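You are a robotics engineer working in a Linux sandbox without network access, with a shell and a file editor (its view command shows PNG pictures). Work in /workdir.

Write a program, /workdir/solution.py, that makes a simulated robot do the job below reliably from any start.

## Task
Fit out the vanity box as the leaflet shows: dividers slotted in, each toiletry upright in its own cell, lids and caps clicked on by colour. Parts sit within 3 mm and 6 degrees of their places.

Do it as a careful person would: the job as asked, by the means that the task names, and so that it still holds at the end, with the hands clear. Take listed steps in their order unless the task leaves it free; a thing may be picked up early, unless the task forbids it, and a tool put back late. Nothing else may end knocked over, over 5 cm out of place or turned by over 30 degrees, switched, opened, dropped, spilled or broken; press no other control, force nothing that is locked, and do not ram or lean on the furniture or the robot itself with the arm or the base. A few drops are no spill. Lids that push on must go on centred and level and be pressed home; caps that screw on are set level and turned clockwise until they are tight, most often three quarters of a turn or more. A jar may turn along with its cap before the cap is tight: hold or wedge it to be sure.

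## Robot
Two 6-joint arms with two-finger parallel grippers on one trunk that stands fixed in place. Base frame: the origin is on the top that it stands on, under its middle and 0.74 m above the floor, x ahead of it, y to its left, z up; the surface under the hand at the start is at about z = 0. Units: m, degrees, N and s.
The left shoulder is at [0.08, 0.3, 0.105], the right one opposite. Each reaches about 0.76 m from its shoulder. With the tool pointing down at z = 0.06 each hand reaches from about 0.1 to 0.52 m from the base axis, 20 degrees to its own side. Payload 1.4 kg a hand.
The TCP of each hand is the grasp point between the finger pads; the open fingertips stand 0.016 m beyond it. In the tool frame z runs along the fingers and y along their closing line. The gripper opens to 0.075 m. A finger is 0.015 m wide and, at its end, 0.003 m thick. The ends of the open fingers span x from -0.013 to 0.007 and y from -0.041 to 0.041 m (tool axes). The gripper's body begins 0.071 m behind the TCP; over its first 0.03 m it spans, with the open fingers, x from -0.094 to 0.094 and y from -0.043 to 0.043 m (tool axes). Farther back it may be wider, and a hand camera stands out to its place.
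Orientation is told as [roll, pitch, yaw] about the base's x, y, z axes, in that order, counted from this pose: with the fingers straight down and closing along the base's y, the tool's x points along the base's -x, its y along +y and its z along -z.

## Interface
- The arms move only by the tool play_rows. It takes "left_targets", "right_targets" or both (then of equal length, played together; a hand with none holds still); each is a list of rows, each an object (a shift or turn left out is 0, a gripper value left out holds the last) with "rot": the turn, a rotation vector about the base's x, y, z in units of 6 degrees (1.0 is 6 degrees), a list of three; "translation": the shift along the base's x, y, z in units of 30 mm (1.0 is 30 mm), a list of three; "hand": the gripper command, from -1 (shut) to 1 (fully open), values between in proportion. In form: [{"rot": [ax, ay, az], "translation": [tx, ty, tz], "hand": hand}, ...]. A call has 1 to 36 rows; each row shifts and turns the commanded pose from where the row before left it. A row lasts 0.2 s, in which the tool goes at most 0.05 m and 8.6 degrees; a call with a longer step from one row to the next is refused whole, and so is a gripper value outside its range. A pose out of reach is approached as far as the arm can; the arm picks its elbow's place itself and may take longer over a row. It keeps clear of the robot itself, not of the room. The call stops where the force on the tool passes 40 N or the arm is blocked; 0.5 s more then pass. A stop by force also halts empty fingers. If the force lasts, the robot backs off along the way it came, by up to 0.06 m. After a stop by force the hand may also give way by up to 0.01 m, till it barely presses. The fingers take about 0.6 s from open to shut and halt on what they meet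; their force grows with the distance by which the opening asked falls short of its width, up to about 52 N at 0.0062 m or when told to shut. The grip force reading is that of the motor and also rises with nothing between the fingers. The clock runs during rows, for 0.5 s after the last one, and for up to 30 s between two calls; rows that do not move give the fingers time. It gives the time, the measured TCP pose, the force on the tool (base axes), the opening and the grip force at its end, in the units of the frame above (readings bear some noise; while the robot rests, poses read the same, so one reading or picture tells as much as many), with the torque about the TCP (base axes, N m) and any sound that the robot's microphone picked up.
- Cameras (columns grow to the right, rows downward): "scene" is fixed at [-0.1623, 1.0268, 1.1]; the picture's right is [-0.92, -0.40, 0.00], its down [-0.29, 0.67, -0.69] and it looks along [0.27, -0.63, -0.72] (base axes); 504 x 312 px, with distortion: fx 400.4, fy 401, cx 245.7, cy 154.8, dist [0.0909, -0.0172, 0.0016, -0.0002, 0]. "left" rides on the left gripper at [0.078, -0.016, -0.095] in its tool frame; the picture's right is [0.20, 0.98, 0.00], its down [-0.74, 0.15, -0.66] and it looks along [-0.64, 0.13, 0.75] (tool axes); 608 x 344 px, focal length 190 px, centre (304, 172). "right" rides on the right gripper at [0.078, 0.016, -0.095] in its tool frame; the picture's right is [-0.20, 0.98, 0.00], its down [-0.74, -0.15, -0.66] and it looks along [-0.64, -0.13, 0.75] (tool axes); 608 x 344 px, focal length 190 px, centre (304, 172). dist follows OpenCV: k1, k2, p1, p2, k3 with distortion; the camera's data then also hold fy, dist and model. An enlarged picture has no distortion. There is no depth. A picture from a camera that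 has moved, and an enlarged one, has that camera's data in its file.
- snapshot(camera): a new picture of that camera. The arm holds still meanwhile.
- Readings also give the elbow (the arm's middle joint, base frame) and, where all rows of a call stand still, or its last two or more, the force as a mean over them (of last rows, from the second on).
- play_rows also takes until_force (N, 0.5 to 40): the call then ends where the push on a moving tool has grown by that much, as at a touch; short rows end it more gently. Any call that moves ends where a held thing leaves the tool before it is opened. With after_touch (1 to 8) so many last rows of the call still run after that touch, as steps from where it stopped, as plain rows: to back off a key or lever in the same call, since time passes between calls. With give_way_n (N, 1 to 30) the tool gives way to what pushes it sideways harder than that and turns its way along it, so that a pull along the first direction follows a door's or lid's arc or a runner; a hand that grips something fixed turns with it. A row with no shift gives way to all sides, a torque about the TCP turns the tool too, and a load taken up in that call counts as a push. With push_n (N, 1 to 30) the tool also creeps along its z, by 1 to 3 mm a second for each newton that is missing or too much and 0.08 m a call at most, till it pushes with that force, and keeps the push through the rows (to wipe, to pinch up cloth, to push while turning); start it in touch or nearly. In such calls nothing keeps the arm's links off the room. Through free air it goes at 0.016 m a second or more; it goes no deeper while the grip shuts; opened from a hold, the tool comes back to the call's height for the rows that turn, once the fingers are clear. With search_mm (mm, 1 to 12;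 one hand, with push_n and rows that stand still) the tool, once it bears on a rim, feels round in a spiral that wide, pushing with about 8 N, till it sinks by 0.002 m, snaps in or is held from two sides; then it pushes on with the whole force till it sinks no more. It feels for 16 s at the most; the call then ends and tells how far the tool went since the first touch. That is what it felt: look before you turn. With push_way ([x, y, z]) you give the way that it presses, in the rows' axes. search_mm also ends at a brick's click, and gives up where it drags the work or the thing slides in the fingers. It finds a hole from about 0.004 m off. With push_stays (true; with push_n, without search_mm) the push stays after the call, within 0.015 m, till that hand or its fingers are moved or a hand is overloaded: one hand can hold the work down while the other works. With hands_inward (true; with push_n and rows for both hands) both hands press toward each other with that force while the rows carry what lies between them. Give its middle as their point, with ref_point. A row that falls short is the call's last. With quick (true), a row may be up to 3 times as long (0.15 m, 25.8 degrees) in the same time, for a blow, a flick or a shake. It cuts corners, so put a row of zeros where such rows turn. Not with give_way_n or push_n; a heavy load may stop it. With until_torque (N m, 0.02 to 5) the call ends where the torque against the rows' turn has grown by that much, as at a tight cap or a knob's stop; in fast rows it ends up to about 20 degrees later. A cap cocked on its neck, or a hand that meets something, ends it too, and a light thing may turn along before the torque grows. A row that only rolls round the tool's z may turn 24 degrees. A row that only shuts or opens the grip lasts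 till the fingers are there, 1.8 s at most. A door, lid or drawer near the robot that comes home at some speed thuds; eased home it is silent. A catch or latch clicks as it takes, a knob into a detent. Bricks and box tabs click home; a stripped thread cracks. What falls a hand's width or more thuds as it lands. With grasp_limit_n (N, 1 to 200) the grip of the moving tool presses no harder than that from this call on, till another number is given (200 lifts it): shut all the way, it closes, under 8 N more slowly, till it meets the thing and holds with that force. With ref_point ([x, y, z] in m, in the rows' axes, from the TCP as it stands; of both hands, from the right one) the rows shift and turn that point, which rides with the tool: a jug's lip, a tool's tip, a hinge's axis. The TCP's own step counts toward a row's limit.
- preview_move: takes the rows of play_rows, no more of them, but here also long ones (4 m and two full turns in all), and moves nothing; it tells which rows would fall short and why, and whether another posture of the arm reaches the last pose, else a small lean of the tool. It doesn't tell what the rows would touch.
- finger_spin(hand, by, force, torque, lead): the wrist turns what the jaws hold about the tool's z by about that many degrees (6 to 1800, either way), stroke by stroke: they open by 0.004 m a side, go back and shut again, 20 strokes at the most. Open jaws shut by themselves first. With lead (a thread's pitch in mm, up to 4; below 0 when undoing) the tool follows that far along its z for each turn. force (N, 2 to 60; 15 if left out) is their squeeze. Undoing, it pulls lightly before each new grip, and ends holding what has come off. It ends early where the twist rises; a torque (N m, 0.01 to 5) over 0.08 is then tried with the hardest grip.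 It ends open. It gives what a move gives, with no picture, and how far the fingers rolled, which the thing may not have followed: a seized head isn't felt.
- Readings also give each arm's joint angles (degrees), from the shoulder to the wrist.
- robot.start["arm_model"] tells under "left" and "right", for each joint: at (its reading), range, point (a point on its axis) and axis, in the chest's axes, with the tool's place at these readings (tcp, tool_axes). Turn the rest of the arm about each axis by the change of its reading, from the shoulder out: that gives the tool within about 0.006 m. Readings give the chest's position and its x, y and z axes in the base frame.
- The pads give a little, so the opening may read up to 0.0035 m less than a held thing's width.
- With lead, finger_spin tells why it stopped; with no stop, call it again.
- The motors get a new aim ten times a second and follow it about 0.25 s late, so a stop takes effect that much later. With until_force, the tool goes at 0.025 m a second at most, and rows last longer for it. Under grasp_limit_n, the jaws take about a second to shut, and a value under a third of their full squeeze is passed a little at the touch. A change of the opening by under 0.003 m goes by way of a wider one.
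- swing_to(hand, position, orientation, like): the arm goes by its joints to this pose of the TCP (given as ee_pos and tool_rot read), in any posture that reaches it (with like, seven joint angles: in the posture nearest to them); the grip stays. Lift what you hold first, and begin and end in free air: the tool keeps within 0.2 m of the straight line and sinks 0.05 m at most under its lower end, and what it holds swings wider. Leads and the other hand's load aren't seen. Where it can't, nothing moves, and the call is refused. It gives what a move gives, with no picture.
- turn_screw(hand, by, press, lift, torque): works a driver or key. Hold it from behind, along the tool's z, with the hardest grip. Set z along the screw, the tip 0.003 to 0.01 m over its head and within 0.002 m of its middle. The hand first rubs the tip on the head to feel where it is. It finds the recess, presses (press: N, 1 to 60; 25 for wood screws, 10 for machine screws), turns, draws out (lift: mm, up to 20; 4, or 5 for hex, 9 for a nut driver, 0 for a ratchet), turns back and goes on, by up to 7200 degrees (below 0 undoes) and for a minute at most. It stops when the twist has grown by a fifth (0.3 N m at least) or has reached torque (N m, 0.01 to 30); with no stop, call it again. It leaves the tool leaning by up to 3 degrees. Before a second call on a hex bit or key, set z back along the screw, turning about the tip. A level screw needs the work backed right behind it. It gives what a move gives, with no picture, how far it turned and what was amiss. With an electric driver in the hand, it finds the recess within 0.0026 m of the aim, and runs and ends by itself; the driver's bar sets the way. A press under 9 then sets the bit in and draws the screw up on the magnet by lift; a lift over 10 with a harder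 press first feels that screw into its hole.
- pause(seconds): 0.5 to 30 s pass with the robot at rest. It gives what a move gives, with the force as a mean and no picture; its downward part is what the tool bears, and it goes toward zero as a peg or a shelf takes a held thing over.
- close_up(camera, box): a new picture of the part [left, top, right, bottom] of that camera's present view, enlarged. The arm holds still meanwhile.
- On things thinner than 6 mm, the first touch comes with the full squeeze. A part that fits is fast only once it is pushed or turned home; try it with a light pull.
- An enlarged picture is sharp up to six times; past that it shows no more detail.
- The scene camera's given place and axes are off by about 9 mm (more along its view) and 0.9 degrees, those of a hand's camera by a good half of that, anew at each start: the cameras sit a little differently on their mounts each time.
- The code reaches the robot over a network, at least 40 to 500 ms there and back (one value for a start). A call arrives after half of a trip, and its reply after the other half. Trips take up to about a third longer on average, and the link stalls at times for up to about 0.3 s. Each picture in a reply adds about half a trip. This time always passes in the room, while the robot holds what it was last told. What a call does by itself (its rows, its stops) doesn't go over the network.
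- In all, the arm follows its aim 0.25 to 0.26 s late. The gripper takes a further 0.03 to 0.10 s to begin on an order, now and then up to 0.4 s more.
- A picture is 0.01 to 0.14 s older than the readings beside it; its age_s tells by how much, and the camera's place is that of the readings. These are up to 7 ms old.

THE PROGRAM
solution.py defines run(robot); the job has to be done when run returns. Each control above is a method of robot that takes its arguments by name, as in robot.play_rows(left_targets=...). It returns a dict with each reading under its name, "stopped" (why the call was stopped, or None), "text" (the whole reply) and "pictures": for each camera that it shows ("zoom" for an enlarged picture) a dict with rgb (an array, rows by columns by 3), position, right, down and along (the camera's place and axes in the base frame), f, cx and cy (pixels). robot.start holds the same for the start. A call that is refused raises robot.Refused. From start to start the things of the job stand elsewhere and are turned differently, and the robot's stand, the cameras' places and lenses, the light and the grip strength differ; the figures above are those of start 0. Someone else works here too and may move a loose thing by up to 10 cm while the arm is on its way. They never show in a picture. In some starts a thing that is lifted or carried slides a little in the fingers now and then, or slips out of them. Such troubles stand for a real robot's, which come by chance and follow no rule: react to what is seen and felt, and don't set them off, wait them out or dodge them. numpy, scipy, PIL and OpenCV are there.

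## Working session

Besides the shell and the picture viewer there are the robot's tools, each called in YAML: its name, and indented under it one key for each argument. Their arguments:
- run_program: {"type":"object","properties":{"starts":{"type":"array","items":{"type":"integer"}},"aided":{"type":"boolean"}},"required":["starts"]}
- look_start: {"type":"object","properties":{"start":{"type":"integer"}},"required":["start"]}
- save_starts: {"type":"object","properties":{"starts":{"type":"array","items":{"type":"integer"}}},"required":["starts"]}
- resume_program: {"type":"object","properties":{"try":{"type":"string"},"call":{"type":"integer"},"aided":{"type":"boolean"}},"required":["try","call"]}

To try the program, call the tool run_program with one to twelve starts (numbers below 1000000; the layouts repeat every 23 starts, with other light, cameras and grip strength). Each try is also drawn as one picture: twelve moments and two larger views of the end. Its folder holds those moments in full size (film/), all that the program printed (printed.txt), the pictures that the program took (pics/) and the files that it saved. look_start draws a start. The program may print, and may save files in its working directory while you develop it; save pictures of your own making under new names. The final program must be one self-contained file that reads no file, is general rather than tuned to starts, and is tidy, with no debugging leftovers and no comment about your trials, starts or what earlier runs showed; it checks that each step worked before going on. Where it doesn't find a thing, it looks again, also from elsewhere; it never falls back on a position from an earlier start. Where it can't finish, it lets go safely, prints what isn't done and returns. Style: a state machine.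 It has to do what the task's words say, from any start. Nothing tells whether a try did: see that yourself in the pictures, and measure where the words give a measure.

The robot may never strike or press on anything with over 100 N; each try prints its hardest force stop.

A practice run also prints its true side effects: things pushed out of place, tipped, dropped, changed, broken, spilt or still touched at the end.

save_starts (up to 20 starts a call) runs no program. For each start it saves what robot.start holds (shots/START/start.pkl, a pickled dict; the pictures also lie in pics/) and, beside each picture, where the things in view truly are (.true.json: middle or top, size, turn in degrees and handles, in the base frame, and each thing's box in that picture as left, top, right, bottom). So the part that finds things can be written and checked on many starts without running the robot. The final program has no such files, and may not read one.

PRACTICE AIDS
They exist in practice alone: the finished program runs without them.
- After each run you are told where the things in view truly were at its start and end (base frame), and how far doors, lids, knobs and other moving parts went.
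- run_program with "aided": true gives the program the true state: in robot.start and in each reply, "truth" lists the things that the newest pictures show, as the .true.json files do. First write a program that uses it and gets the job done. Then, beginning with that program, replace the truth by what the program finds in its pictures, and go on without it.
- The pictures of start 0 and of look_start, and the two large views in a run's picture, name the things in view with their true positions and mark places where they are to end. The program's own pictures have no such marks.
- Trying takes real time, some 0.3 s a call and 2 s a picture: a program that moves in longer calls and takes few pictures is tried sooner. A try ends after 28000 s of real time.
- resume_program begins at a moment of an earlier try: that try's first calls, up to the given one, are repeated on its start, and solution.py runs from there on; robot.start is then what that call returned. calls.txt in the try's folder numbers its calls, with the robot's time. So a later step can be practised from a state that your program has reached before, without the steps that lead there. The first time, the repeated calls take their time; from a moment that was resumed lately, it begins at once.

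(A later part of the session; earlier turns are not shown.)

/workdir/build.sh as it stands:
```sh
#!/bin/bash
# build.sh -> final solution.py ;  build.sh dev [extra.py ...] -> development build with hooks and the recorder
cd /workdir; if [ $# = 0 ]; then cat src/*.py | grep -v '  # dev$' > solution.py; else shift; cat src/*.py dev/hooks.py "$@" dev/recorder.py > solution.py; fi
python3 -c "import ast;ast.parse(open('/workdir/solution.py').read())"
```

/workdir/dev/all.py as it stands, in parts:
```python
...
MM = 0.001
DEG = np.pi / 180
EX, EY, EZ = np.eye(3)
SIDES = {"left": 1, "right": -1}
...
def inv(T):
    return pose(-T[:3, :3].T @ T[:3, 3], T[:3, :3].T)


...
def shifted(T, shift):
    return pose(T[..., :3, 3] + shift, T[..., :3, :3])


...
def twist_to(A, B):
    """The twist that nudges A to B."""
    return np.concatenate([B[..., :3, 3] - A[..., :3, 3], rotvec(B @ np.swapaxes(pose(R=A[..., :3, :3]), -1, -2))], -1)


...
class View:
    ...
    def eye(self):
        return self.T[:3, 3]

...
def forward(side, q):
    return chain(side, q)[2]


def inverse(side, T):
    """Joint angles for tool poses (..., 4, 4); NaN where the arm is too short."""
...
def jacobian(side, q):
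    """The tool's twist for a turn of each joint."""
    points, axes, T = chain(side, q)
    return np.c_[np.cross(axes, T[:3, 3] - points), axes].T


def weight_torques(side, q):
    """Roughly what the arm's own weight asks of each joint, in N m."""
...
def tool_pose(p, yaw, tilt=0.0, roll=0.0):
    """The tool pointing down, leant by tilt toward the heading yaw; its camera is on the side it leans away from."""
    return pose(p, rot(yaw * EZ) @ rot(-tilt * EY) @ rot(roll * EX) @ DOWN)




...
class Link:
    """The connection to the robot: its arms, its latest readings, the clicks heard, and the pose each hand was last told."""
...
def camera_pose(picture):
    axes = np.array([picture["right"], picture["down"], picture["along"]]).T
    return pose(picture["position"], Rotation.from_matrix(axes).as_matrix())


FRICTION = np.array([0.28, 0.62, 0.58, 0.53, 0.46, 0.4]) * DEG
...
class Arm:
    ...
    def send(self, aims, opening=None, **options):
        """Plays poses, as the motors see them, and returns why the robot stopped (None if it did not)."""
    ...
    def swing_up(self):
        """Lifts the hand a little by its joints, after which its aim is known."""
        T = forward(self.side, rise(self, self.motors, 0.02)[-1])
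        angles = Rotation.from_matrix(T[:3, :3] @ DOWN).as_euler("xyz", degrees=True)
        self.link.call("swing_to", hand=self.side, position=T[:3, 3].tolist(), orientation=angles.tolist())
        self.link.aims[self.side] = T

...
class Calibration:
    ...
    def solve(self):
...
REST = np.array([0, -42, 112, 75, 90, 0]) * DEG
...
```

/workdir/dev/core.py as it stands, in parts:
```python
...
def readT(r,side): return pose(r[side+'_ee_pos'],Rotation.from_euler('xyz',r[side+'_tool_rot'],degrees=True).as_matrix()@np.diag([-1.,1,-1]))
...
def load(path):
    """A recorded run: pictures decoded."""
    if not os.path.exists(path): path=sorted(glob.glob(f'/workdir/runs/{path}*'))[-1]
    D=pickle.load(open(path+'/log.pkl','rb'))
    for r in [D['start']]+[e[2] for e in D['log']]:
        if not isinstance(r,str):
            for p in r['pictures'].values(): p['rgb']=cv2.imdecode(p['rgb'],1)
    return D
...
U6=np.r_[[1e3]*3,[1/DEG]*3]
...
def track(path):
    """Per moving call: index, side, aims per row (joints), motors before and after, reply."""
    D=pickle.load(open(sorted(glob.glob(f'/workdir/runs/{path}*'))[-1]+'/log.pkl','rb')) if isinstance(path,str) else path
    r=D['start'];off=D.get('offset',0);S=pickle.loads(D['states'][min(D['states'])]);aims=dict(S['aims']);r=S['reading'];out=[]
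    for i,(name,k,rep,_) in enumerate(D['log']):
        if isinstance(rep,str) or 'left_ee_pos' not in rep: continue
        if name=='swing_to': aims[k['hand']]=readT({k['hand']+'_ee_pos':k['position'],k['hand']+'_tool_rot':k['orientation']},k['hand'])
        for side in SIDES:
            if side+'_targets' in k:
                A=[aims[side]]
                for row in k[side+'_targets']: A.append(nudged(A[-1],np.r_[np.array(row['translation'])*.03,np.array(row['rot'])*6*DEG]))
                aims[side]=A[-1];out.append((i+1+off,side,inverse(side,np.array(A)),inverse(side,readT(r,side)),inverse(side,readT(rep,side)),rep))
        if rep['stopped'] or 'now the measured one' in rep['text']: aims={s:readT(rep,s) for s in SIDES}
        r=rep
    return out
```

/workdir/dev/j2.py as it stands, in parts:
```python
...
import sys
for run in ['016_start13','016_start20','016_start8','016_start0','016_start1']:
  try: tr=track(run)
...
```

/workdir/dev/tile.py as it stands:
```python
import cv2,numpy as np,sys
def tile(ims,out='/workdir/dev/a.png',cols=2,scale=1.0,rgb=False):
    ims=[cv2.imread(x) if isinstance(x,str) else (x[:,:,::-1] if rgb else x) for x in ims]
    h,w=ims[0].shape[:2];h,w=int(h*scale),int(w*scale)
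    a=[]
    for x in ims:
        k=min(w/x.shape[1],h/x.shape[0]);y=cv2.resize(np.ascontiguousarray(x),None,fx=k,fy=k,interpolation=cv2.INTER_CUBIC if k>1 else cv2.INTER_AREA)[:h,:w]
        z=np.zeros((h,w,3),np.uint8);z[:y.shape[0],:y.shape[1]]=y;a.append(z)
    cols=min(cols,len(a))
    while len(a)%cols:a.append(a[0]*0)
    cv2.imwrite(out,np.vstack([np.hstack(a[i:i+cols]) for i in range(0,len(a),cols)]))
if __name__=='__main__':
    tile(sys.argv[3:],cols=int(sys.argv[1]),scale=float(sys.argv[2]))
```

```bash
cd /workdir; for s in 13 20 8; do tail -3 runs/016_start$s/printed.txt | cut -c1-200; done; sed -n 60,130p runs/016_start13/say.txt | cut -c1-150; python3 - <<'EOF'
import pickle,numpy as np
D=pickle.load(open('/workdir/runs/016_start13/log.pkl','rb'))
from collections import defaultdict
S=defaultdict(list)
t=0
for n,k,r,dt in D['log']:
    S[n].append((dt,(r['t']-t) if 't' in r else 0, len(k.get('left_targets',k.get('right_targets',[])))))
    t=r.get('t',t)
for n,v in S.items(): v=np.array(v);print(n,len(v),v.sum(0))
EOF
```

```text
grasp, short divider: the grip is amiss
slot_in, short divider: a pose is out of reach
calls 217 pics 69 real 1209 cpu 126
stand_in, rose water bottle: the part does not show in the fingers
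calls 253 pics 82 real 1330 cpu 134
REFUSED play_rows row 1 steps farther than a row can; nothing moved
approach, sandal soap carton: row 1 steps farther than a row can; nothing moved
calls 378 pics 72 real 1695 cpu 241
[151] == carry t=408
[152] == slot_in t=414
[153] register 0.84/2395 [ 0.2  1.8 -0.8 -0.2 -0.3  0.2]
[156] register 0.45/2114 [-0.8  0.7  1.  -0.3 -0.2  0.1]
[156] held 0.85/2535 [-1.   0.2  0.1  0.2 -0.9 -0.4]
[158] above [-1.7 -0.  39.9 -1.3 -0.1 52. ]
[160] dipped [-2.4  0.8 29.4 -1.9  0.6 42.3]
[164] backed [-1.5  1.8 27.4 -0.9  2.1 42.2]
[166] level [-2.   0.6 32.2 -1.9  0.5 36.7]
[168] half [-1.8  0.6 30.9 -1.8  0.4 33.6]
[170] past notch [-0.6  0.  20.8 -0.5 -0.1 22.3]
[172] down [-0.5 -0.4 20.6 -0.5 -0.7 20.9]
[175] == check t=458
[177] register 0.77/2294 [-1.  -0.7 -0.4  0.  -0.2 -0.1]
[178] check 0.94 [-2.1  0.4 18.9 -0.6  8.9 -0.4] TRUE [ 0.4 -1.9 23. ]
[178] == choose t=461
[178] == approach t=461
[178] short divider left final [5.  1.2 1.4] lean 16 [-3.  0. 32.]
[181] recognise ['0.78/620/0.10/t11']
[181] off plan [-1.5 25.5 29.6  9.9 -2.6  1.4]
[181] short divider left final [4.7 1.1 1.4] lean 16 [-3.  0. 32.]
[183] recognise ['0.73/928/0.10/t13']
[183] off plan [-7.8 27.3 33.9  2.5  1.6  0.5]
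[183] short divider left final [4.8 1.1 1.4] lean 16 [-3.  0. 32.]
[185] recognise ['0.61/818/0.13/t16', '0.27/945/0.21/t90', '0.17/832/0.17/t80', '0.17/1085/0.14/t3', '0.17/1166/0.04/t178']
[185] off plan [-0.7 -7.6  8.3  3.3 -0.3  0.5]
[185] == recover t=483
[187] == choose t=488
[187] == approach t=488
[187] short divider left final [4.8 1.2 1.4] lean 16 [-3.  0. 32.]
[189] recognise ['0.66/712/0.14/t17', '0.23/1040/0.16/t90', '0.21/789/0.24/t87', '0.71/848/0.20/t5', '0.56/742/0.17/t177']
[189] off plan [  3.5 -16.1 -41.  -18.3   5.6  -1.8]
[189] short divider left final [4.8 1.1 1.4] lean 16 [-3.  0. 32.]
[191] recognise ['0.71/800/0.05/t5']
[191] off plan [ 2.2 -0.2  0.9 -0.1  0.2  0.6]
[191] == grasp t=496
[197] grasp miss [ 0.6  0.5  0.5 -0.  -0.   0.1] opening 23
[198] width -5.0
[198] == recover t=509
[200] == choose t=513
[200] == approach t=513
[200] short divider left final [4.8 1.1 1.4] lean 16 [-3.  0. 32.]
[202] recognise ['0.89/605/0.02/t7']
[202] off plan [  0.1 -25.  -16.4  -3.2   0.1  -0.7]
[202] short divider left final [4.9 1.2 1.4] lean 16 [-3.  0. 32.]
[204] recognise ['0.67/1155/0.05/t11']
[204] off plan [ 0.5  4.  -0.7 -3.9  1.8  2.3]
[204] == grasp t=525
[210] grasp miss [-0.3 -0.4 -0.4 -0.   0.2 -0.1] opening 23
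[211] width -1.2
[212] == carry t=540
[213] == slot_in t=546
[214] register 0.76/2405 [ 1.6 -0.1  0.3  0.1  0.2  0.3]
[217] register 0.42/1631 [ 0.2 -0.8 -1.4  0.3  0.3 -0. ]
[217] held 0.85/615 [-11.4  -0.7   2.2   0.2 -12.6   0. ]
[217] == recover t=554
[217] holding short divider 0.0038
swing_to 2 [2.84966588 2.3        0.        ]
play_rows 146 [ 571.42458558  551.8        1271.        ]
snapshot 24 [35.04457092  0.          0.        ]
close_up 45 [82.31767774  0.          0.        ]
```

```bash
cd /workdir/dev; cat > j6.py <<'EOF'
from core import *
np.set_printoptions(precision=2,formatter={'float':lambda x:'%5.2f'%x})
D=pickle.load(open('/workdir/runs/016_start13/log.pkl','rb'))
M={s:inv(readT(D['start'],s))@camera_pose(D['start']['pictures'][s]) for s in SIDES}
r=D['start'];n=0
for i,(name,k,rep,_) in enumerate(D['log']):
    if name in('snapshot','close_up'):
        s=k['camera'];p=list(rep['pictures'].values())[0]
        if n==0: print({a:b for a,b in p.items() if a!='rgb'}, list(rep))
        n+=1
        T=camera_pose(p)@inv(M[s])
        if n<45: print(i+1,s,twist_to(readT(r,s),T)*U6,(inverse(s,T)-inverse(s,readT(r,s)))/DEG)
    elif not isinstance(rep,str): r=rep
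EOF
python3 j6.py
```

```text
{'position': array([ 0.14,  0.05,  0.26]), 'right': array([-0.04,  0.98, -0.22]), 'down': array([ 0.60,  0.19,  0.77]), 'along': array([ 0.80, -0.10, -0.59]), 'f': 189.9, 'cx': 304.0, 'cy': 172.0, 'age_s': 0.033} ['stopped', 'text', 'taken', 'truth', 'pictures']
6 left [ 0.48 -0.00  0.11  0.03 -0.04  0.06] [-0.04  0.06 -0.10  0.03  0.06  0.01]
8 left [-0.23 -0.67  0.35 -0.04 -0.20  0.10] [ 0.16  0.02 -0.06 -0.07  0.22  0.21]
10 left [-0.66 -0.76  0.12 -0.11 -0.20  0.01] [ 0.27 -0.08  0.19 -0.30  0.26  0.14]
13 left [-0.72  0.02 -0.81 -0.09  0.04 -0.13] [-0.01 -0.09  0.28 -0.21 -0.17  0.01]
15 left [-0.29  0.15 -0.44 -0.10 -0.01  0.00] [-0.07 -0.08  0.23 -0.09 -0.11 -0.09]
17 left [-0.43  0.09 -0.63 -0.02  0.10 -0.09] [-0.02  0.01  0.13 -0.05 -0.12 -0.05]
20 right [ 1.21 -2.29 -0.44 -0.13 -0.01  0.02] [-0.51 -0.06  0.17 -0.03 -0.13 -0.52]
22 right [-0.31 -0.38  0.09 -0.07  0.07  0.08] [-0.01  0.01 -0.04  0.15 -0.02 -0.09]
24 right [ 0.32 -0.21  0.65  0.04 -0.08  0.02] [-0.05  0.07 -0.17  0.11 -0.07 -0.09]
26 right [ 1.74 -0.27  1.39 -0.04 -0.17 -0.06] [ 0.05  0.31 -0.36 -0.23  0.06  0.14]
28 right [ 0.69  1.18  0.21  0.06 -0.05  0.08] [-0.01  0.22 -0.17 -0.16 -0.03 -0.09]
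30 right [ 0.94 -2.18 -0.11 -0.23  0.01 -0.08] [-0.30 -0.21  0.26  0.03  0.01 -0.27]
35 left [-0.19 -0.08 -0.24 -0.01 -0.02 -0.00] [ 0.10 -0.07  0.10 -0.08  0.06  0.08]
37 left [-0.01 -0.10 -0.25  0.03  0.03  0.04] [ 0.01  0.04  0.01 -0.01 -0.00  0.05]
39 left [-0.74 -0.43 -0.70 -0.13 -0.08 -0.00] [-0.06 -0.19  0.39 -0.21 -0.16  0.02]
42 left [-0.10 -0.00 -0.35  0.00  0.03 -0.09] [-0.01  0.03  0.05 -0.00 -0.06 -0.09]
44 left [-0.68 -0.29 -0.36 -0.18  0.03 -0.03] [-0.19 -0.05  0.09  0.16 -0.21 -0.13]
46 left [-0.01  0.56 -0.51 -0.01 -0.04 -0.13] [-0.08 -0.01  0.09  0.04 -0.13 -0.22]
50 right [ 1.31  0.92  0.24 -0.00 -0.11  0.05] [ 0.41 -0.01  0.03 -0.22  0.16  0.36]
52 right [ 2.31 -0.21  1.22 -0.10 -0.18 -0.04] [ 0.60  0.12 -0.15 -0.64  0.25  0.77]
54 right [ 2.63 -1.29  0.94 -0.16 -0.10  0.07] [ 1.41  0.21 -0.17 -0.04  0.91  1.00]
57 right [-0.08  0.79 -0.71  0.03 -0.11  0.12] [ 0.07  0.02  0.20 -0.33  0.01 -0.09]
59 right [ 0.31 -0.29  1.06  0.04 -0.10  0.02] [-0.07 -0.05 -0.20  0.22 -0.02 -0.13]
62 right [ 0.36 -1.17  0.97 -0.16  0.04 -0.01] [-0.27  0.04 -0.15 -0.12  0.13 -0.37]
65 left [ 0.23 -0.48  0.06  0.07 -0.08  0.04] [ 0.20  0.07 -0.04 -0.09  0.12  0.24]
74 left [ 0.18 -0.72 -0.16  0.01 -0.11  0.05] [ 0.07  0.14 -0.21 -0.01  0.10  0.11]
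77 right [-0.06  0.62 -0.91 -0.00 -0.01  0.15] [ 0.03  0.05  0.19 -0.28 -0.10 -0.09]
86 right [-0.36  0.47 -0.44 -0.03  0.01  0.08] [ 0.11  0.05  0.05 -0.06  0.03  0.01]
88 right [-0.35  0.38 -0.55 -0.04  0.01  0.08] [ 0.09  0.03  0.08 -0.07  0.01 -0.00]
92 right [-0.35  0.40 -0.53 -0.02  0.00  0.09] [ 0.09  0.02  0.10 -0.10  0.00 -0.01]
94 right [-0.35  0.51 -0.43 -0.02  0.00  0.09] [ 0.11  0.04  0.06 -0.08  0.01  0.00]
96 right [-0.35  0.51 -0.53 -0.02  0.00  0.09] [ 0.11  0.04  0.09 -0.11  0.01  0.00]
98 right [-0.15  0.55 -0.54 -0.01  0.01  0.11] [ 0.05  0.06  0.09 -0.15 -0.05 -0.04]
100 right [-0.15  0.55 -0.45 -0.01  0.01  0.11] [ 0.05  0.06  0.06 -0.13 -0.05 -0.04]
104 left [ 0.13 -0.84 -0.00  0.06 -0.14  0.02] [ 0.11  0.18 -0.31  0.07  0.16  0.11]
105 left [ 0.12 -0.83 -0.02  0.06 -0.14  0.02] [ 0.11  0.19 -0.32  0.08  0.16  0.11]
108 left [ 0.38 -0.27 -0.11  0.05 -0.13  0.02] [ 0.10  0.00  0.03 -0.15  0.11  0.11]
118 left [ 0.57 -0.48  0.12 -0.01 -0.17  0.07] [ 0.02  0.08 -0.16 -0.03  0.14  0.08]
121 right [-0.30  0.77 -0.44 -0.05 -0.12  0.17] [ 0.15  0.07  0.12 -0.26  0.06 -0.13]
124 right [-0.30  0.89 -0.36 -0.01 -0.03  0.09] [ 0.17  0.14  0.04 -0.17  0.09  0.03]
126 right [-0.20  0.80 -0.36 -0.02 -0.02  0.09] [ 0.12  0.14  0.04 -0.17  0.04 -0.01]
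130 right [ 0.00  0.70 -0.46 -0.03 -0.03  0.10] [ 0.04  0.13  0.07 -0.21 -0.03 -0.08]
132 right [ 0.00  0.71 -0.46  0.02 -0.08  0.16] [ 0.01  0.05  0.16 -0.34 -0.08 -0.16]
134 right [ 0.00  0.62 -0.36  0.02 -0.07  0.16] [-0.00  0.03  0.14 -0.31 -0.09 -0.17]
```

```bash
cd /workdir/dev; cat > j7.py <<'EOF'
from core import *
np.set_printoptions(precision=2,formatter={'float':lambda x:'%6.2f'%x})
for run in ('016_start13','016_start20'):
  D=pickle.load(open(f'/workdir/runs/{run}/log.pkl','rb'))
  M={s:inv(readT(D['start'],s))@camera_pose(D['start']['pictures'][s]) for s in SIDES}
  print({s:M[s][:3,3]/MM for s in SIDES}, repr(D['start']['pictures']['left']['right'].tolist()), D['start']['pictures']['left']['position'].tolist())
  L=D['log'];out={s:[] for s in SIDES}
  for i,(name,k,rep,_) in enumerate(L[:-1]):
    if name in('snapshot','close_up') and L[i+1][0]=='play_rows':
        s=k['camera'];p=list(rep['pictures'].values())[0]
        if s+'_targets' not in L[i+1][1] or (len(L[i+1][1][s+'_targets'])==1 and 'hand' in L[i+1][1][s+'_targets'][0] and 0):
            m=inv(readT(L[i+1][2],s))@camera_pose(p); out[s].append(twist_to(M[s],m)*U6)
  for s in SIDES:
    if out[s]: print(s,len(out[s]),np.mean(out[s],0),np.std(out[s],0))
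  print(np.array(out['right'])[::3])
p=[e for e in L if e[0]=='play_rows'][5][2];print(list(p), list(p['pictures']))
EOF
python3 j7.py
```

```text
{'left': array([ 78.22, -16.32, -94.29]), 'right': array([ 76.42,  15.62, -94.14])} [-0.2062, 0.9785, -0.0106] [0.3206, 0.2792, 0.2104]
left 7 [ -0.37  -0.07   0.14  -0.09   0.02  -0.04] [  0.30   0.25   0.15   0.05   0.06   0.03]
right 24 [  1.19  -0.07  -0.06  -0.09   0.10  -0.08] [  0.97   0.25   0.47   0.04   0.06   0.02]
[[  0.58  -0.10   0.52  -0.10   0.07  -0.09]
 [  0.50   0.12   0.09  -0.05   0.05  -0.06]
 [  0.50   0.06   0.22  -0.07   0.07  -0.06]
 [  0.63   0.36   0.26  -0.06   0.04  -0.06]
 [  0.27  -0.01   0.32  -0.14   0.05  -0.10]
 [  0.62   0.13   0.36  -0.12   0.08  -0.09]
 [  2.39  -0.48  -0.82  -0.11   0.20  -0.10]
 [  2.59  -0.40  -0.77  -0.11   0.18  -0.09]]
{'left': array([ 77.95, -16.73, -94.49]), 'right': array([ 76.66,  15.85, -94.29])} [-0.2054, 0.9787, 0.0022] [0.117, 0.5082, 0.2096]
left 8 [ -0.13   0.50   0.41   0.06  -0.01  -0.02] [  0.28   0.26   0.20   0.07   0.06   0.04]
right 32 [  1.15  -0.34  -0.05  -0.00  -0.05   0.01] [  1.23   0.24   0.39   0.04   0.04   0.03]
[[ -0.01  -0.06   0.30  -0.01  -0.06  -0.02]
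 [  0.18  -0.39   0.29  -0.04  -0.05  -0.03]
 [  0.21  -0.40   0.26  -0.04  -0.11  -0.00]
 [ -0.28  -0.11   0.30  -0.03  -0.06  -0.02]
 [ -0.23   0.10  -0.10   0.04  -0.09   0.05]
 [ -0.23   0.10  -0.10   0.03  -0.08   0.05]
 [  2.61  -0.42  -0.76   0.00  -0.07   0.04]
 [  2.78  -0.58  -0.65  -0.01  -0.04   0.00]
 [  2.25  -0.61   0.20  -0.08  -0.02   0.01]
 [  1.91  -0.56  -0.05   0.02   0.03  -0.00]
 [  2.13  -0.45   0.06   0.01   0.00   0.05]]
['stopped', 'text', 't', 'left_ee_pos', 'left_tool_rot', 'left_ft_force', 'left_wrist_torque', 'left_width', 'left_grip_force', 'left_joint angles', 'left_elbow', 'right_ee_pos', 'right_tool_rot', 'right_ft_force', 'right_wrist_torque', 'right_width', 'right_grip_force', 'right_joint angles', 'right_elbow', "left joints allow a turn about the tool's z of", 'chest position', 'chest axes', 'truth', 'pictures'] []
```

```bash
cd /workdir/dev; cat > j7.py <<'EOF'
from core import *
np.set_printoptions(precision=2,formatter={'float':lambda x:'%6.2f'%x})
for run in ('016_start13','016_start20'):
  D=pickle.load(open(f'/workdir/runs/{run}/log.pkl','rb'))
  L=D['log'];last=None
  for i,(name,k,rep,_) in enumerate(L[:-1]):
    if name in('snapshot','close_up') and L[i+1][0]=='play_rows':
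        s=k['camera'];p=list(rep['pictures'].values())[0]
        if s+'_targets' not in L[i+1][1]:
            r=L[i+1][2];T=readT(r,s);m=inv(T)@camera_pose(p);q=np.delete(r[s+'_joint angles'],2)
            if last is None or np.abs(q-last).max()>2: print(i+1,s,name,q,m[:3,3]/MM,'FK',(inv(T)@forward(s,q*DEG))[:3,3]/MM)
            last=q
for n in range(6):
    S=pickle.load(open(f'/workdir/shots/{n}/start.pkl','rb'))
    print([(inv(readT(S,s))@camera_pose(S['pictures'][s]))[:3,3]/MM for s in SIDES])
EOF
python3 j7.py
```

```text
74 left close_up [ 49.40  47.20  41.60  83.10  82.60 -38.60] [ 77.58 -16.30 -94.18] FK [  0.15   0.12  -1.44]
77 right close_up [ 56.20 -24.90 121.80  30.20 115.70  54.60] [ 77.00  15.52 -93.62] FK [  0.05   0.04  -0.92]
105 left close_up [ 49.50  46.00  49.60  76.60  82.90 -38.60] [ 77.33 -16.45 -94.21] FK [ -0.14  -0.42  -0.61]
118 left close_up [ 55.20  37.10  60.10  75.70  83.40 -32.60] [ 77.75 -16.01 -94.07] FK [  0.06   0.21  -0.94]
121 right close_up [ 69.00 -41.30 134.30  33.60 122.30  74.00] [ 77.05  15.98 -93.88] FK [  0.11   0.25  -1.12]
143 left close_up [ 55.20  36.00  65.20  70.60  83.50 -32.60] [ 77.91 -16.71 -93.83] FK [  0.09   0.11  -0.83]
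153 left close_up [ 46.20  33.90  64.80  75.00  93.90  47.70] [ 78.17 -16.06 -94.32] FK [  0.03   0.50  -0.77]
156 right close_up [ 27.10  -9.20 112.00  53.00  47.70 -72.30] [ 78.98  15.23 -94.79] FK [ -0.09   0.01  -1.09]
178 left close_up [ 46.00  33.80  64.50  75.30  93.30  47.30] [ 78.26 -16.65 -94.14] FK [ -0.00   0.14  -0.98]
214 left close_up [ 54.00  43.10  49.60  77.50 100.90  55.00] [ 77.92 -16.50 -94.31] FK [  0.02   0.14  -0.59]
81 left close_up [ 28.70   4.00 105.60  66.30  81.60 -54.60] [ 77.62 -16.27 -94.23] FK [  0.16   0.04  -0.76]
84 right close_up [ 73.30   3.00 106.70  14.90 111.50  74.50] [ 76.65  15.79 -93.99] FK [  0.53   0.11  -1.18]
112 left close_up [ 27.70   3.50 111.10  60.50  80.20 -55.90] [ 77.44 -16.71 -93.86] FK [  0.28   0.05  -0.74]
130 left close_up [ 35.20  -6.50 114.60  66.30  81.60 -48.00] [ 77.66 -16.22 -94.26] FK [ -0.25  -0.21  -0.96]
133 right close_up [ 79.80  -4.00  99.70  36.00 109.10  99.90] [ 76.49  15.86 -93.86] FK [  0.09  -0.75  -0.45]
161 left close_up [ 33.10  -8.60 122.60  58.90  78.30 -50.20] [ 77.98 -16.19 -93.90] FK [ -0.03  -0.13  -1.18]
175 left close_up [ 20.20  -3.40 112.30  63.30  91.70  26.50] [ 78.40 -16.30 -94.25] FK [  0.38   0.21  -1.07]
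178 right close_up [ 65.80  18.80  73.60  54.30  70.40 -52.70] [ 79.40  15.44 -95.06] FK [ -0.49   0.16  -1.41]
199 left close_up [ 21.10  -2.00 116.50  59.10  91.90  27.40] [ 77.68 -15.66 -93.92] FK [ -0.28   0.16  -0.98]
212 left close_up [ 31.80   3.60 105.90  63.90  93.00  37.70] [ 77.83 -16.24 -94.38] FK [  0.09   0.57  -0.80]
215 right close_up [ 63.80  -2.00 106.50  18.40 102.20 -30.60] [ 78.91  15.24 -94.09] FK [  0.42  -0.21  -0.69]
243 left close_up [ 31.00   4.00 105.80  63.30  92.30  36.60] [ 77.97 -16.22 -93.88] FK [ -0.14   0.01  -1.09]
[array([ 78.45, -16.08, -94.29]), array([ 77.89,  14.39, -94.46])]
[array([ 78.32, -15.95, -94.22]), array([ 78.45,  15.05, -94.16])]
[array([ 77.58, -16.22, -94.54]), array([ 77.66,  17.23, -94.62])]
[array([ 77.45, -15.78, -94.32]), array([ 78.99,  17.12, -94.43])]
[array([ 77.93, -16.50, -94.74]), array([ 79.51,  16.14, -92.32])]
[array([ 77.81, -16.28, -94.27]), array([ 76.56,  16.06, -94.57])]
```

```bash
cd /workdir/dev; cat > j8.py <<'EOF'
from core import *
np.set_printoptions(precision=2,formatter={'float':lambda x:'%5.2f'%x})
for run in sys.argv[1:]:
  tr=track(run)
  for n,(i,side,A,a,b,rep) in enumerate(tr[:-1]):
    nx=tr[n+1]
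    if nx[1]!=side and len(A)>5:
        b2=inverse(side,readT(nx[5],side)); d=A[-1]-A[-5]; w=np.where(abs(d)>1.0*DEG,np.sign(d),np.nan)
        e=A[-1]-b2-w*FRICTION
        print(i,side[0],np.round(b/DEG).astype(int)[:4],'creep',(b2-b)/DEG,'excess',e/DEG,'cart',jacobian(side,b2)@np.nan_to_num(e)*U6)
EOF
python3 j8.py 016_start20 | cut -c1-190
```

```text
2 l [  1 -42 111  75] creep [ 0.06  0.07 -0.01  0.04  0.03  0.05] excess [-1.43  0.34  0.13 -0.45   nan -1.15] cart [ 2.38  4.67 -0.66  0.68  0.00  0.50]
4 r [  0 -43 111  75] creep [-0.06 -0.03  0.03 -0.00 -0.04 -0.05] excess [  nan  0.60 -0.30 -0.49   nan   nan] cart [ 3.50 -0.03  1.15 -0.00 -0.19  0.00]
17 l [  0 -43 112  74] creep [ 0.00  0.07 -0.12  0.05  0.00  0.00] excess [ 0.29   nan  0.08   nan  0.26  0.39] cart [-0.10 -0.36 -0.43 -0.03  0.09  0.17]
31 r [  1 -42 112  72] creep [ 0.00  0.01 -0.03  0.02  0.00  0.00] excess [ 0.00 -0.04  0.08  0.22 -0.25 -0.16] cart [-1.01  0.59 -0.83  0.10  0.27  0.28]
47 l [  0 -43 111  74] creep [ 0.00 -0.01  0.03 -0.02  0.00  0.00] excess [-0.46  0.16  0.33  0.13  0.15 -0.26] cart [-0.53  1.88 -2.48  0.27  0.62  0.34]
62 r [  0 -42 111  73] creep [-0.12 -0.07  0.09 -0.02 -0.07 -0.09] excess [ 1.50  0.02  0.28  0.01  1.08  0.83] cart [-0.28  1.82 -1.59 -0.34  0.30  0.18]
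83 r [ 73   3 107  15] creep [ 0.03 -0.00  0.07 -0.06  0.03  0.02] excess [  nan   nan -0.23 -0.20   nan   nan] cart [ 0.35  1.16  2.45  0.41 -0.12  0.00]
113 r [  1 -42 111  73] creep [ 0.01 -0.01  0.08  0.02  0.01  0.00] excess [ 0.18  0.15  0.55 -0.39 -0.01 -0.05] cart [ 1.14  0.50 -2.67 -0.03  0.31  0.22]
132 r [ 80  -4 100  36] creep [ 0.02  0.02 -0.02  0.00  0.02  0.02] excess [ 0.05  0.24 -0.05  0.03  0.18  0.04] cart [ 0.23  0.60 -1.47 -0.22 -0.05 -0.10]
162 r [  1 -42 112  73] creep [-0.11  0.00  0.06  0.04 -0.06 -0.09] excess [-0.36  0.36 -0.09 -0.07 -0.28 -0.39] cart [ 1.12 -0.49 -0.27 -0.02  0.21  0.12]
174 l [ 20  -3 112  63] creep [ 0.01 -0.02  0.04 -0.02  0.00  0.01] excess [-0.22  0.01 -0.14 -0.13 -0.17 -0.53] cart [ 1.30  0.39  0.58 -0.18 -0.20 -0.33]
177 r [66 19 74 54] creep [ 0.03  0.04 -0.10  0.05  0.01  0.02] excess [ 0.07 -0.29  0.58 -0.42 -0.09  0.01] cart [-0.98 -0.18 -0.57  0.15  0.02  0.11]
200 r [  2 -43 112  73] creep [ 0.01 -0.05  0.09 -0.03  0.07  0.09] excess [-0.66  0.76 -0.46 -0.01 -0.66 -0.63] cart [ 2.21 -0.37  0.64  0.12  0.33  0.24]
211 l [ 32   4 106  64] creep [ 0.03 -0.00  0.03 -0.02  0.00  0.03] excess [-0.02   nan -0.19  0.27   nan  0.01] cart [-0.15  0.21  0.85  0.04  0.07  0.03]
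214 r [ 64  -2 106  18] creep [ 0.07  0.01 -0.01 -0.04  0.15  0.03] excess [-0.25 -0.25   nan -0.27 -0.38 -0.32] cart [ 1.10 -0.10  2.58  0.39 -0.25  0.24]
244 r [  2 -42 112  73] creep [-1.02 -0.21  0.17 -0.06 -0.64 -0.17] excess [-0.30  0.63 -0.30  0.05 -0.18 -0.66] cart [ 1.52 -0.78  0.03 -0.27  0.40  0.34]
```

```bash
cd /workdir; cat > dev/x9.py <<'EOF'


def run(robot):
    np.set_printoptions(precision=2, formatter={'float': lambda x: '%5.2f' % x}, linewidth=200)
    link = Link(robot); arm = link.arms[0]; out = []
    arm.errors = np.zeros(24)
    arm.swing_up()
    def aim(): return inverse('left', link.aims['left'])
    def ramp(dq, rows, still=0, tag=''):
        a, m = aim(), arm.motors
        qs = [a + dq * (k + 1) / rows for k in range(rows)] + [a + dq] * still
        arm.send(list(forward('left', np.array(qs))))
        out.append(f"{tag:8s} moved {(arm.motors - m) / DEG} lag {arm.lead / DEG}")
    def goto(q):
        ramp(q - aim(), int(np.abs(q - aim()).max() / (3 * DEG)) + 2, 1, 'goto')
    def bands():
        for j in (1, 2, 3):
            e = np.eye(6)[j] * DEG
            ramp(-2 * e, 4, 2, f'q{j+1} -'); ramp(2 * e, 4, 2, f'q{j+1} +')
    ext = inverse('left', tool_pose((0.30, -0.03, 0.15), -55 * DEG, 12 * DEG))
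    near = inverse('left', tool_pose((0.28, 0.12, 0.15), -40 * DEG, 0 * DEG))
    out.append(str(ext / DEG) + str(near / DEG))
    goto(ext); ramp(0 * ext, 1, 0, 'zero1'); ramp(0 * ext, 5, 0, 'zero5'); bands()
    for k in range(2):
        for dz in (0.02, -0.02):
            ramp(inverse('left', shifted(link.aims['left'], dz * EZ)) - aim(), 6, 0, f'z{dz}'); ramp(0 * ext, 3, 0, 'zero3')
    goto(near); ramp(0 * ext, 5, 0, 'zero5'); bands()
    for k in range(3):
        goto(REST); goto(ext); goto(near)
    goto(ext); ramp(0 * ext, 5, 0, 'zero5'); bands()
    open('out.txt', 'w').write('\n'.join(out))
EOF
./build.sh dev dev/x9.py; cd dev; python3 -c "
from core import *
print(inverse('left', tool_pose((0.30, -0.03, 0.15), -55 * DEG, 12 * DEG))/DEG, inverse('left', tool_pose((0.28, 0.12, 0.15), -40 * DEG, 0 * DEG))/DEG)"
```

```text
[53.994 31.264 58.134 78.604 89.791 -0.984] [39.385 12.571 85.128 82.301 90.    -0.615]
```

run_program:
  starts: [13]

```text
start 13: the program ran to its end; ended at 119 s after 43 calls; force stops 0; side effects: none; picture: runs/017_start13/film.png
truly, at the start (base frame, m): vanity box middle [0.337, -0.043, 0.023], turned -88.0 degrees; long divider middle [0.213, 0.235, 0.025], turned -90.0 degrees; short divider middle [0.313, 0.235, 0.025], turned -90.0 degrees; long divider middle [0.263, 0.235, 0.025], turned -90.0 degrees; short divider middle [0.363, 0.235, 0.025], turned -90.0 degrees; rose water bottle middle [0.629, 0.281, 0.042], turned 177.0 degrees; hair oil bottle middle [0.471, 0.429, 0.047], turned -21.0 degrees; talc tin middle [0.561, 0.241, 0.051], turned 14.0 degrees; cotton bud tub middle [0.28, -0.19, 0.041], turned -168.0 degrees; sandal soap carton middle [0.431, -0.357, 0.041], turned -179.0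 degrees; henna carton middle [0.61, -0.311, 0.038], turned 40.0 degrees; cold cream pot middle [0.272, -0.579, 0.028], turned 161.0 degrees; balm pot middle [0.112, 0.001, 0.028], turned -26.0 degrees; face clay pot middle [0.648, -0.423, 0.028], turned -99.0 degrees; rose water cap middle [0.287, -0.463, 0.018], turned -39.0 degrees; hair oil cap middle [0.308, -0.339, 0.018], turned 129.0 degrees
truly, at the end (base frame, m): vanity box middle [0.337, -0.043, 0.023], turned -88.0 degrees; long divider middle [0.213, 0.235, 0.025], turned -90.0 degrees; short divider middle [0.313, 0.235, 0.025], turned -90.0 degrees; long divider middle [0.263, 0.235, 0.025], turned -90.0 degrees; short divider middle [0.363, 0.235, 0.025], turned -90.0 degrees; rose water bottle middle [0.629, 0.281, 0.042], turned 177.0 degrees; hair oil bottle middle [0.471, 0.429, 0.047], turned -21.0 degrees; talc tin middle [0.561, 0.241, 0.051], turned 14.0 degrees; sandal soap carton middle [0.431, -0.357, 0.041], turned -179.0 degrees; henna carton middle [0.61, -0.311, 0.038], turned 40.0 degrees; cold cream pot middle [0.272, -0.579, 0.028], turned 161.0 degrees; balm pot middle [0.112, 0.001, 0.028], turned -26.0 degrees; face clay pot middle [0.648, -0.423, 0.028], turned -99.0 degrees; rose water cap middle [0.287, -0.463, 0.018], turned -39.0 degrees; hair oil cap middle [0.308, -0.339, 0.018], turned 129.0 degrees; cold cream lid middle [0.17, -0.077, 0.007], turned -41.0 degrees
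calls 43 pics 0 real 125 cpu 0
```

```bash
cd /workdir; cat runs/017_start13/out.txt
```

```text
[53.99 31.26 58.13 78.60 89.79 -0.98][39.38 12.57 85.13 82.30 90.00 -0.62]
goto     moved [53.25  5.77 -13.14 -4.31  0.14 -1.44] lag [ 0.29  0.53 -0.56 -0.17  0.35 -0.20]
zero1    moved [-0.01  0.03 -0.06  0.04 -0.00 -0.01] lag [ 0.30  0.51 -0.50 -0.21  0.36 -0.19]
zero5    moved [ 0.01  0.02 -0.04  0.01  0.00  0.01] lag [ 0.30  0.48 -0.46 -0.22  0.35 -0.20]
q2 -     moved [ 0.07 -0.19 -0.62  0.01 -0.04 -0.12] lag [ 0.23 -1.33  0.16 -0.23  0.39 -0.08]
q2 +     moved [ 0.02  0.20 -0.09 -0.02  0.01  0.02] lag [ 0.21  0.47  0.24 -0.21  0.39 -0.09]
q3 -     moved [ 0.04  0.17 -1.19 -0.09  0.09  0.05] lag [ 0.16  0.29 -0.57 -0.13  0.30 -0.14]
q3 +     moved [ 0.05  0.01  1.30 -0.11  0.01 -0.06] lag [ 0.12  0.29  0.12 -0.02  0.29 -0.08]
q4 -     moved [ 0.03  0.03  0.23 -1.66 -0.01  0.04] lag [ 0.09  0.26 -0.11 -0.36  0.30 -0.12]
q4 +     moved [-0.06  0.08 -0.05  1.37  0.01 -0.06] lag [ 0.14  0.18 -0.06  0.27  0.29 -0.06]
z0.02    moved [ 0.09  1.32 -6.97  5.35  0.01  0.09] lag [ 0.06  0.86 -1.01  0.85  0.28 -0.14]
zero3    moved [ 0.01  0.03 -0.04  0.02 -0.02 -0.09] lag [ 0.05  0.83 -0.97  0.83  0.30 -0.06]
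z-0.02   moved [-0.06 -0.07  6.25 -4.28  0.04  0.03] lag [ 0.11 -1.09  0.70 -0.81  0.26 -0.09]
zero3    moved [ 0.00  0.00  0.00  0.00  0.00  0.00] lag [ 0.11 -1.09  0.70 -0.81  0.26 -0.09]
z0.02    moved [-0.03  0.43 -7.01  4.58 -0.04 -0.02] lag [ 0.13  0.47 -0.21  0.53  0.30 -0.07]
zero3    moved [ 0.01  0.01  0.00 -0.02  0.00  0.01] lag [ 0.13  0.46 -0.21  0.55  0.30 -0.08]
z-0.02   moved [ 0.12 -0.29  7.07 -4.58  0.04  0.01] lag [ 0.00 -1.24  0.64 -0.80  0.26 -0.09]
zero3    moved [-0.01 -0.02  0.00  0.01 -0.00 -0.01] lag [ 0.01 -1.23  0.64 -0.81  0.26 -0.08]
goto     moved [-14.52 -18.80 26.54  2.86  0.27  0.06] lag [-0.07 -1.12  1.09  0.03  0.20  0.23]
zero5    moved [ 0.04 -0.02  0.05 -0.03  0.10  0.04] lag [-0.11 -1.10  1.05  0.05  0.10  0.19]
q2 -     moved [-0.12 -2.53  0.51  0.01 -0.03 -0.02] lag [ 0.01 -0.58  0.53  0.04  0.13  0.21]
q2 +     moved [ 0.13  0.90  0.20  0.00  0.02  0.13] lag [-0.12  0.52  0.33  0.04  0.11  0.08]
q3 -     moved [-0.01  0.16 -1.29 -0.07 -0.01  0.09] lag [-0.12  0.36 -0.37  0.11  0.12 -0.02]
q3 +     moved [-0.02  0.16  1.19  0.05  0.01 -0.02] lag [-0.10  0.20  0.44  0.05  0.11  0.00]
q4 -     moved [ 0.08 -0.04  0.17 -1.24 -0.01 -0.02] lag [-0.18  0.24  0.27 -0.71  0.12  0.02]
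q4 +     moved [-0.17  0.01  0.09  0.70 -0.09 -0.07] lag [-0.01  0.23  0.18  0.59  0.21  0.09]
goto     moved [-38.56 -53.88 26.29 -6.01  0.50  0.98] lag [-0.83 -0.46  0.76 -0.71 -0.29 -0.27]
goto     moved [52.71 72.34 -52.91  2.66 -0.47 -1.11] lag [ 0.46  0.46 -0.20  0.23 -0.02 -0.14]
goto     moved [-14.13 -17.53 25.97  3.65  0.28  0.05] lag [-0.02 -0.71  0.83  0.28 -0.09  0.18]
goto     moved [-38.65 -54.87 26.94 -6.27  0.45  1.00] lag [-0.75 -0.40  0.75 -0.75 -0.54 -0.21]
goto     moved [53.03 71.26 -51.41  2.15 -0.58 -0.81] lag [ 0.21  1.60 -1.70  0.70 -0.17 -0.38]
goto     moved [-14.24 -16.78 25.31  3.87  0.13 -0.16] lag [-0.15 -0.31 -0.02  0.53 -0.10  0.15]
goto     moved [-39.49 -54.34 26.08 -6.04  0.03  0.81] lag [-0.05 -0.54  0.77 -0.73 -0.13 -0.04]
goto     moved [53.70 72.25 -53.39  2.94 -0.37 -0.67] lag [ 0.24  0.48  0.29 -0.07  0.03 -0.36]
goto     moved [-14.32 -17.49 26.45  3.44  0.24 -0.04] lag [-0.05 -0.72  0.83  0.19  0.00  0.05]
goto     moved [14.39 17.12 -25.66 -2.95 -0.13  0.01] lag [ 0.17  0.85 -0.50 -0.55 -0.07 -0.33]
zero5    moved [ 0.01  0.04 -0.11  0.07  0.00  0.01] lag [ 0.16  0.81 -0.39 -0.62 -0.07 -0.33]
q2 -     moved [-0.02 -0.36 -0.13 -0.21 -0.03 -0.12] lag [ 0.18 -0.83 -0.27 -0.41 -0.04 -0.22]
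q2 +     moved [ 0.04  0.23 -0.12 -0.11  0.01  0.04] lag [ 0.14  0.94 -0.14 -0.30 -0.05 -0.25]
q3 -     moved [-0.04  0.40 -1.27 -0.03 -0.04 -0.13] lag [ 0.18  0.54 -0.87 -0.27 -0.00 -0.12]
q3 +     moved [ 0.02  0.20  0.91 -0.01  0.02  0.02] lag [ 0.16  0.34  0.22 -0.25 -0.02 -0.14]
q4 -     moved [-0.03 -0.06  0.06 -1.40 -0.00  0.07] lag [ 0.19  0.40  0.15 -0.85 -0.02 -0.21]
q4 +     moved [ 0.07 -0.01  0.21  0.81  0.01 -0.03] lag [ 0.12  0.41 -0.06  0.34 -0.03 -0.18]
```

```bash
cd /workdir/dev; python3 - <<'EOF'
s=open('core.py').read()
s=s.replace("S=pickle.loads(D['states'][min(D['states'])]);aims=dict(S['aims']);r=S['reading'];out=[]","S=pickle.loads(D['states'][min(D['states'])]) if D.get('states') else dict(aims={s:readT(r,s) for s in SIDES},reading=r);aims=dict(S['aims']);r=S['reading'];out=[]")
s=s.replace("glob.glob(f'/workdir/runs/{path}*'))[-1]+'/log.pkl','rb')) if isinstance","glob.glob(f'/workdir/runs/{path}'))[-1]+'/log.pkl','rb')) if isinstance")
open('core.py','w').write(s)
EOF
cat > j2.py <<'EOF'
from core import *
np.set_printoptions(precision=2,formatter={'float':lambda x:'%6.2f'%x})
rows=[]
for n,run in enumerate(sorted(glob.glob('/workdir/runs/01[45]_start*'))):
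  try: tr=track(os.path.basename(run))
  except Exception as e: continue
  for i,s,A,a,b,rep in tr:
      if len(A)<6 or np.isnan(A).any() or rep['stopped'] or b[2]<70*DEG: continue
      d=np.diff(A,axis=0); t=weight_torques(s,b)
      for j in range(6):
          tail=d[-5:,j].sum()
          if abs(tail)>2*DEG and (np.sign(d[-5:,j])*np.sign(tail)>=0).all() and abs(A[-1,j]-b[j])<2.5*DEG: rows.append((2*n+(s=='right'),j,np.sign(tail),t[j],(A[-1,j]-b[j])/DEG,abs(tail)/DEG))
rows=np.array(rows)
for j in range(6):
    R=rows[rows[:,1]==j];w,t,y=R[:,2],R[:,3],R[:,4]
    X=np.c_[w,w*abs(t),t,np.ones(len(t)),w*R[:,5]/10];c=np.linalg.solve(X.T@X+.05*np.eye(5),X.T@y);r=y-X@c
    g=[(w*r)[R[:,0]==k] for k in np.unique(R[:,0])];g=[x for x in g if len(x)>4]
    h=[r[R[:,0]==k] for k in np.unique(R[:,0])];h=[x for x in h if len(x)>4]
    print(j+1,len(y),c,'rms %.2f'%r.std(),'per-arm F scatter %.2f expected %.2f'%(np.std([x.mean() for x in g]),np.sqrt(np.mean([x.var(ddof=1)/len(x) for x in g]))),'bias scatter %.2f'%np.std([x.mean() for x in h]))
EOF
python3 j2.py
```

```text
1 438 [  0.22   0.00   0.00   0.00   0.03] rms 0.27 per-arm F scatter 0.09 expected 0.09 bias scatter 0.13
2 468 [  0.20   0.07  -0.02  -0.03   0.04] rms 0.19 per-arm F scatter 0.07 expected 0.06 bias scatter 0.06
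3 505 [  0.51   0.01   0.01  -0.10   0.01] rms 0.25 per-arm F scatter 0.09 expected 0.08 bias scatter 0.11
4 383 [  0.51   0.07  -0.06   0.02   0.05] rms 0.24 per-arm F scatter 0.11 expected 0.09 bias scatter 0.10
5 403 [  0.36   0.41   0.16  -0.03   0.12] rms 0.22 per-arm F scatter 0.10 expected 0.07 bias scatter 0.08
6 469 [  0.34   0.11  -0.61  -0.01   0.06] rms 0.28 per-arm F scatter 0.09 expected 0.09 bias scatter 0.12
```

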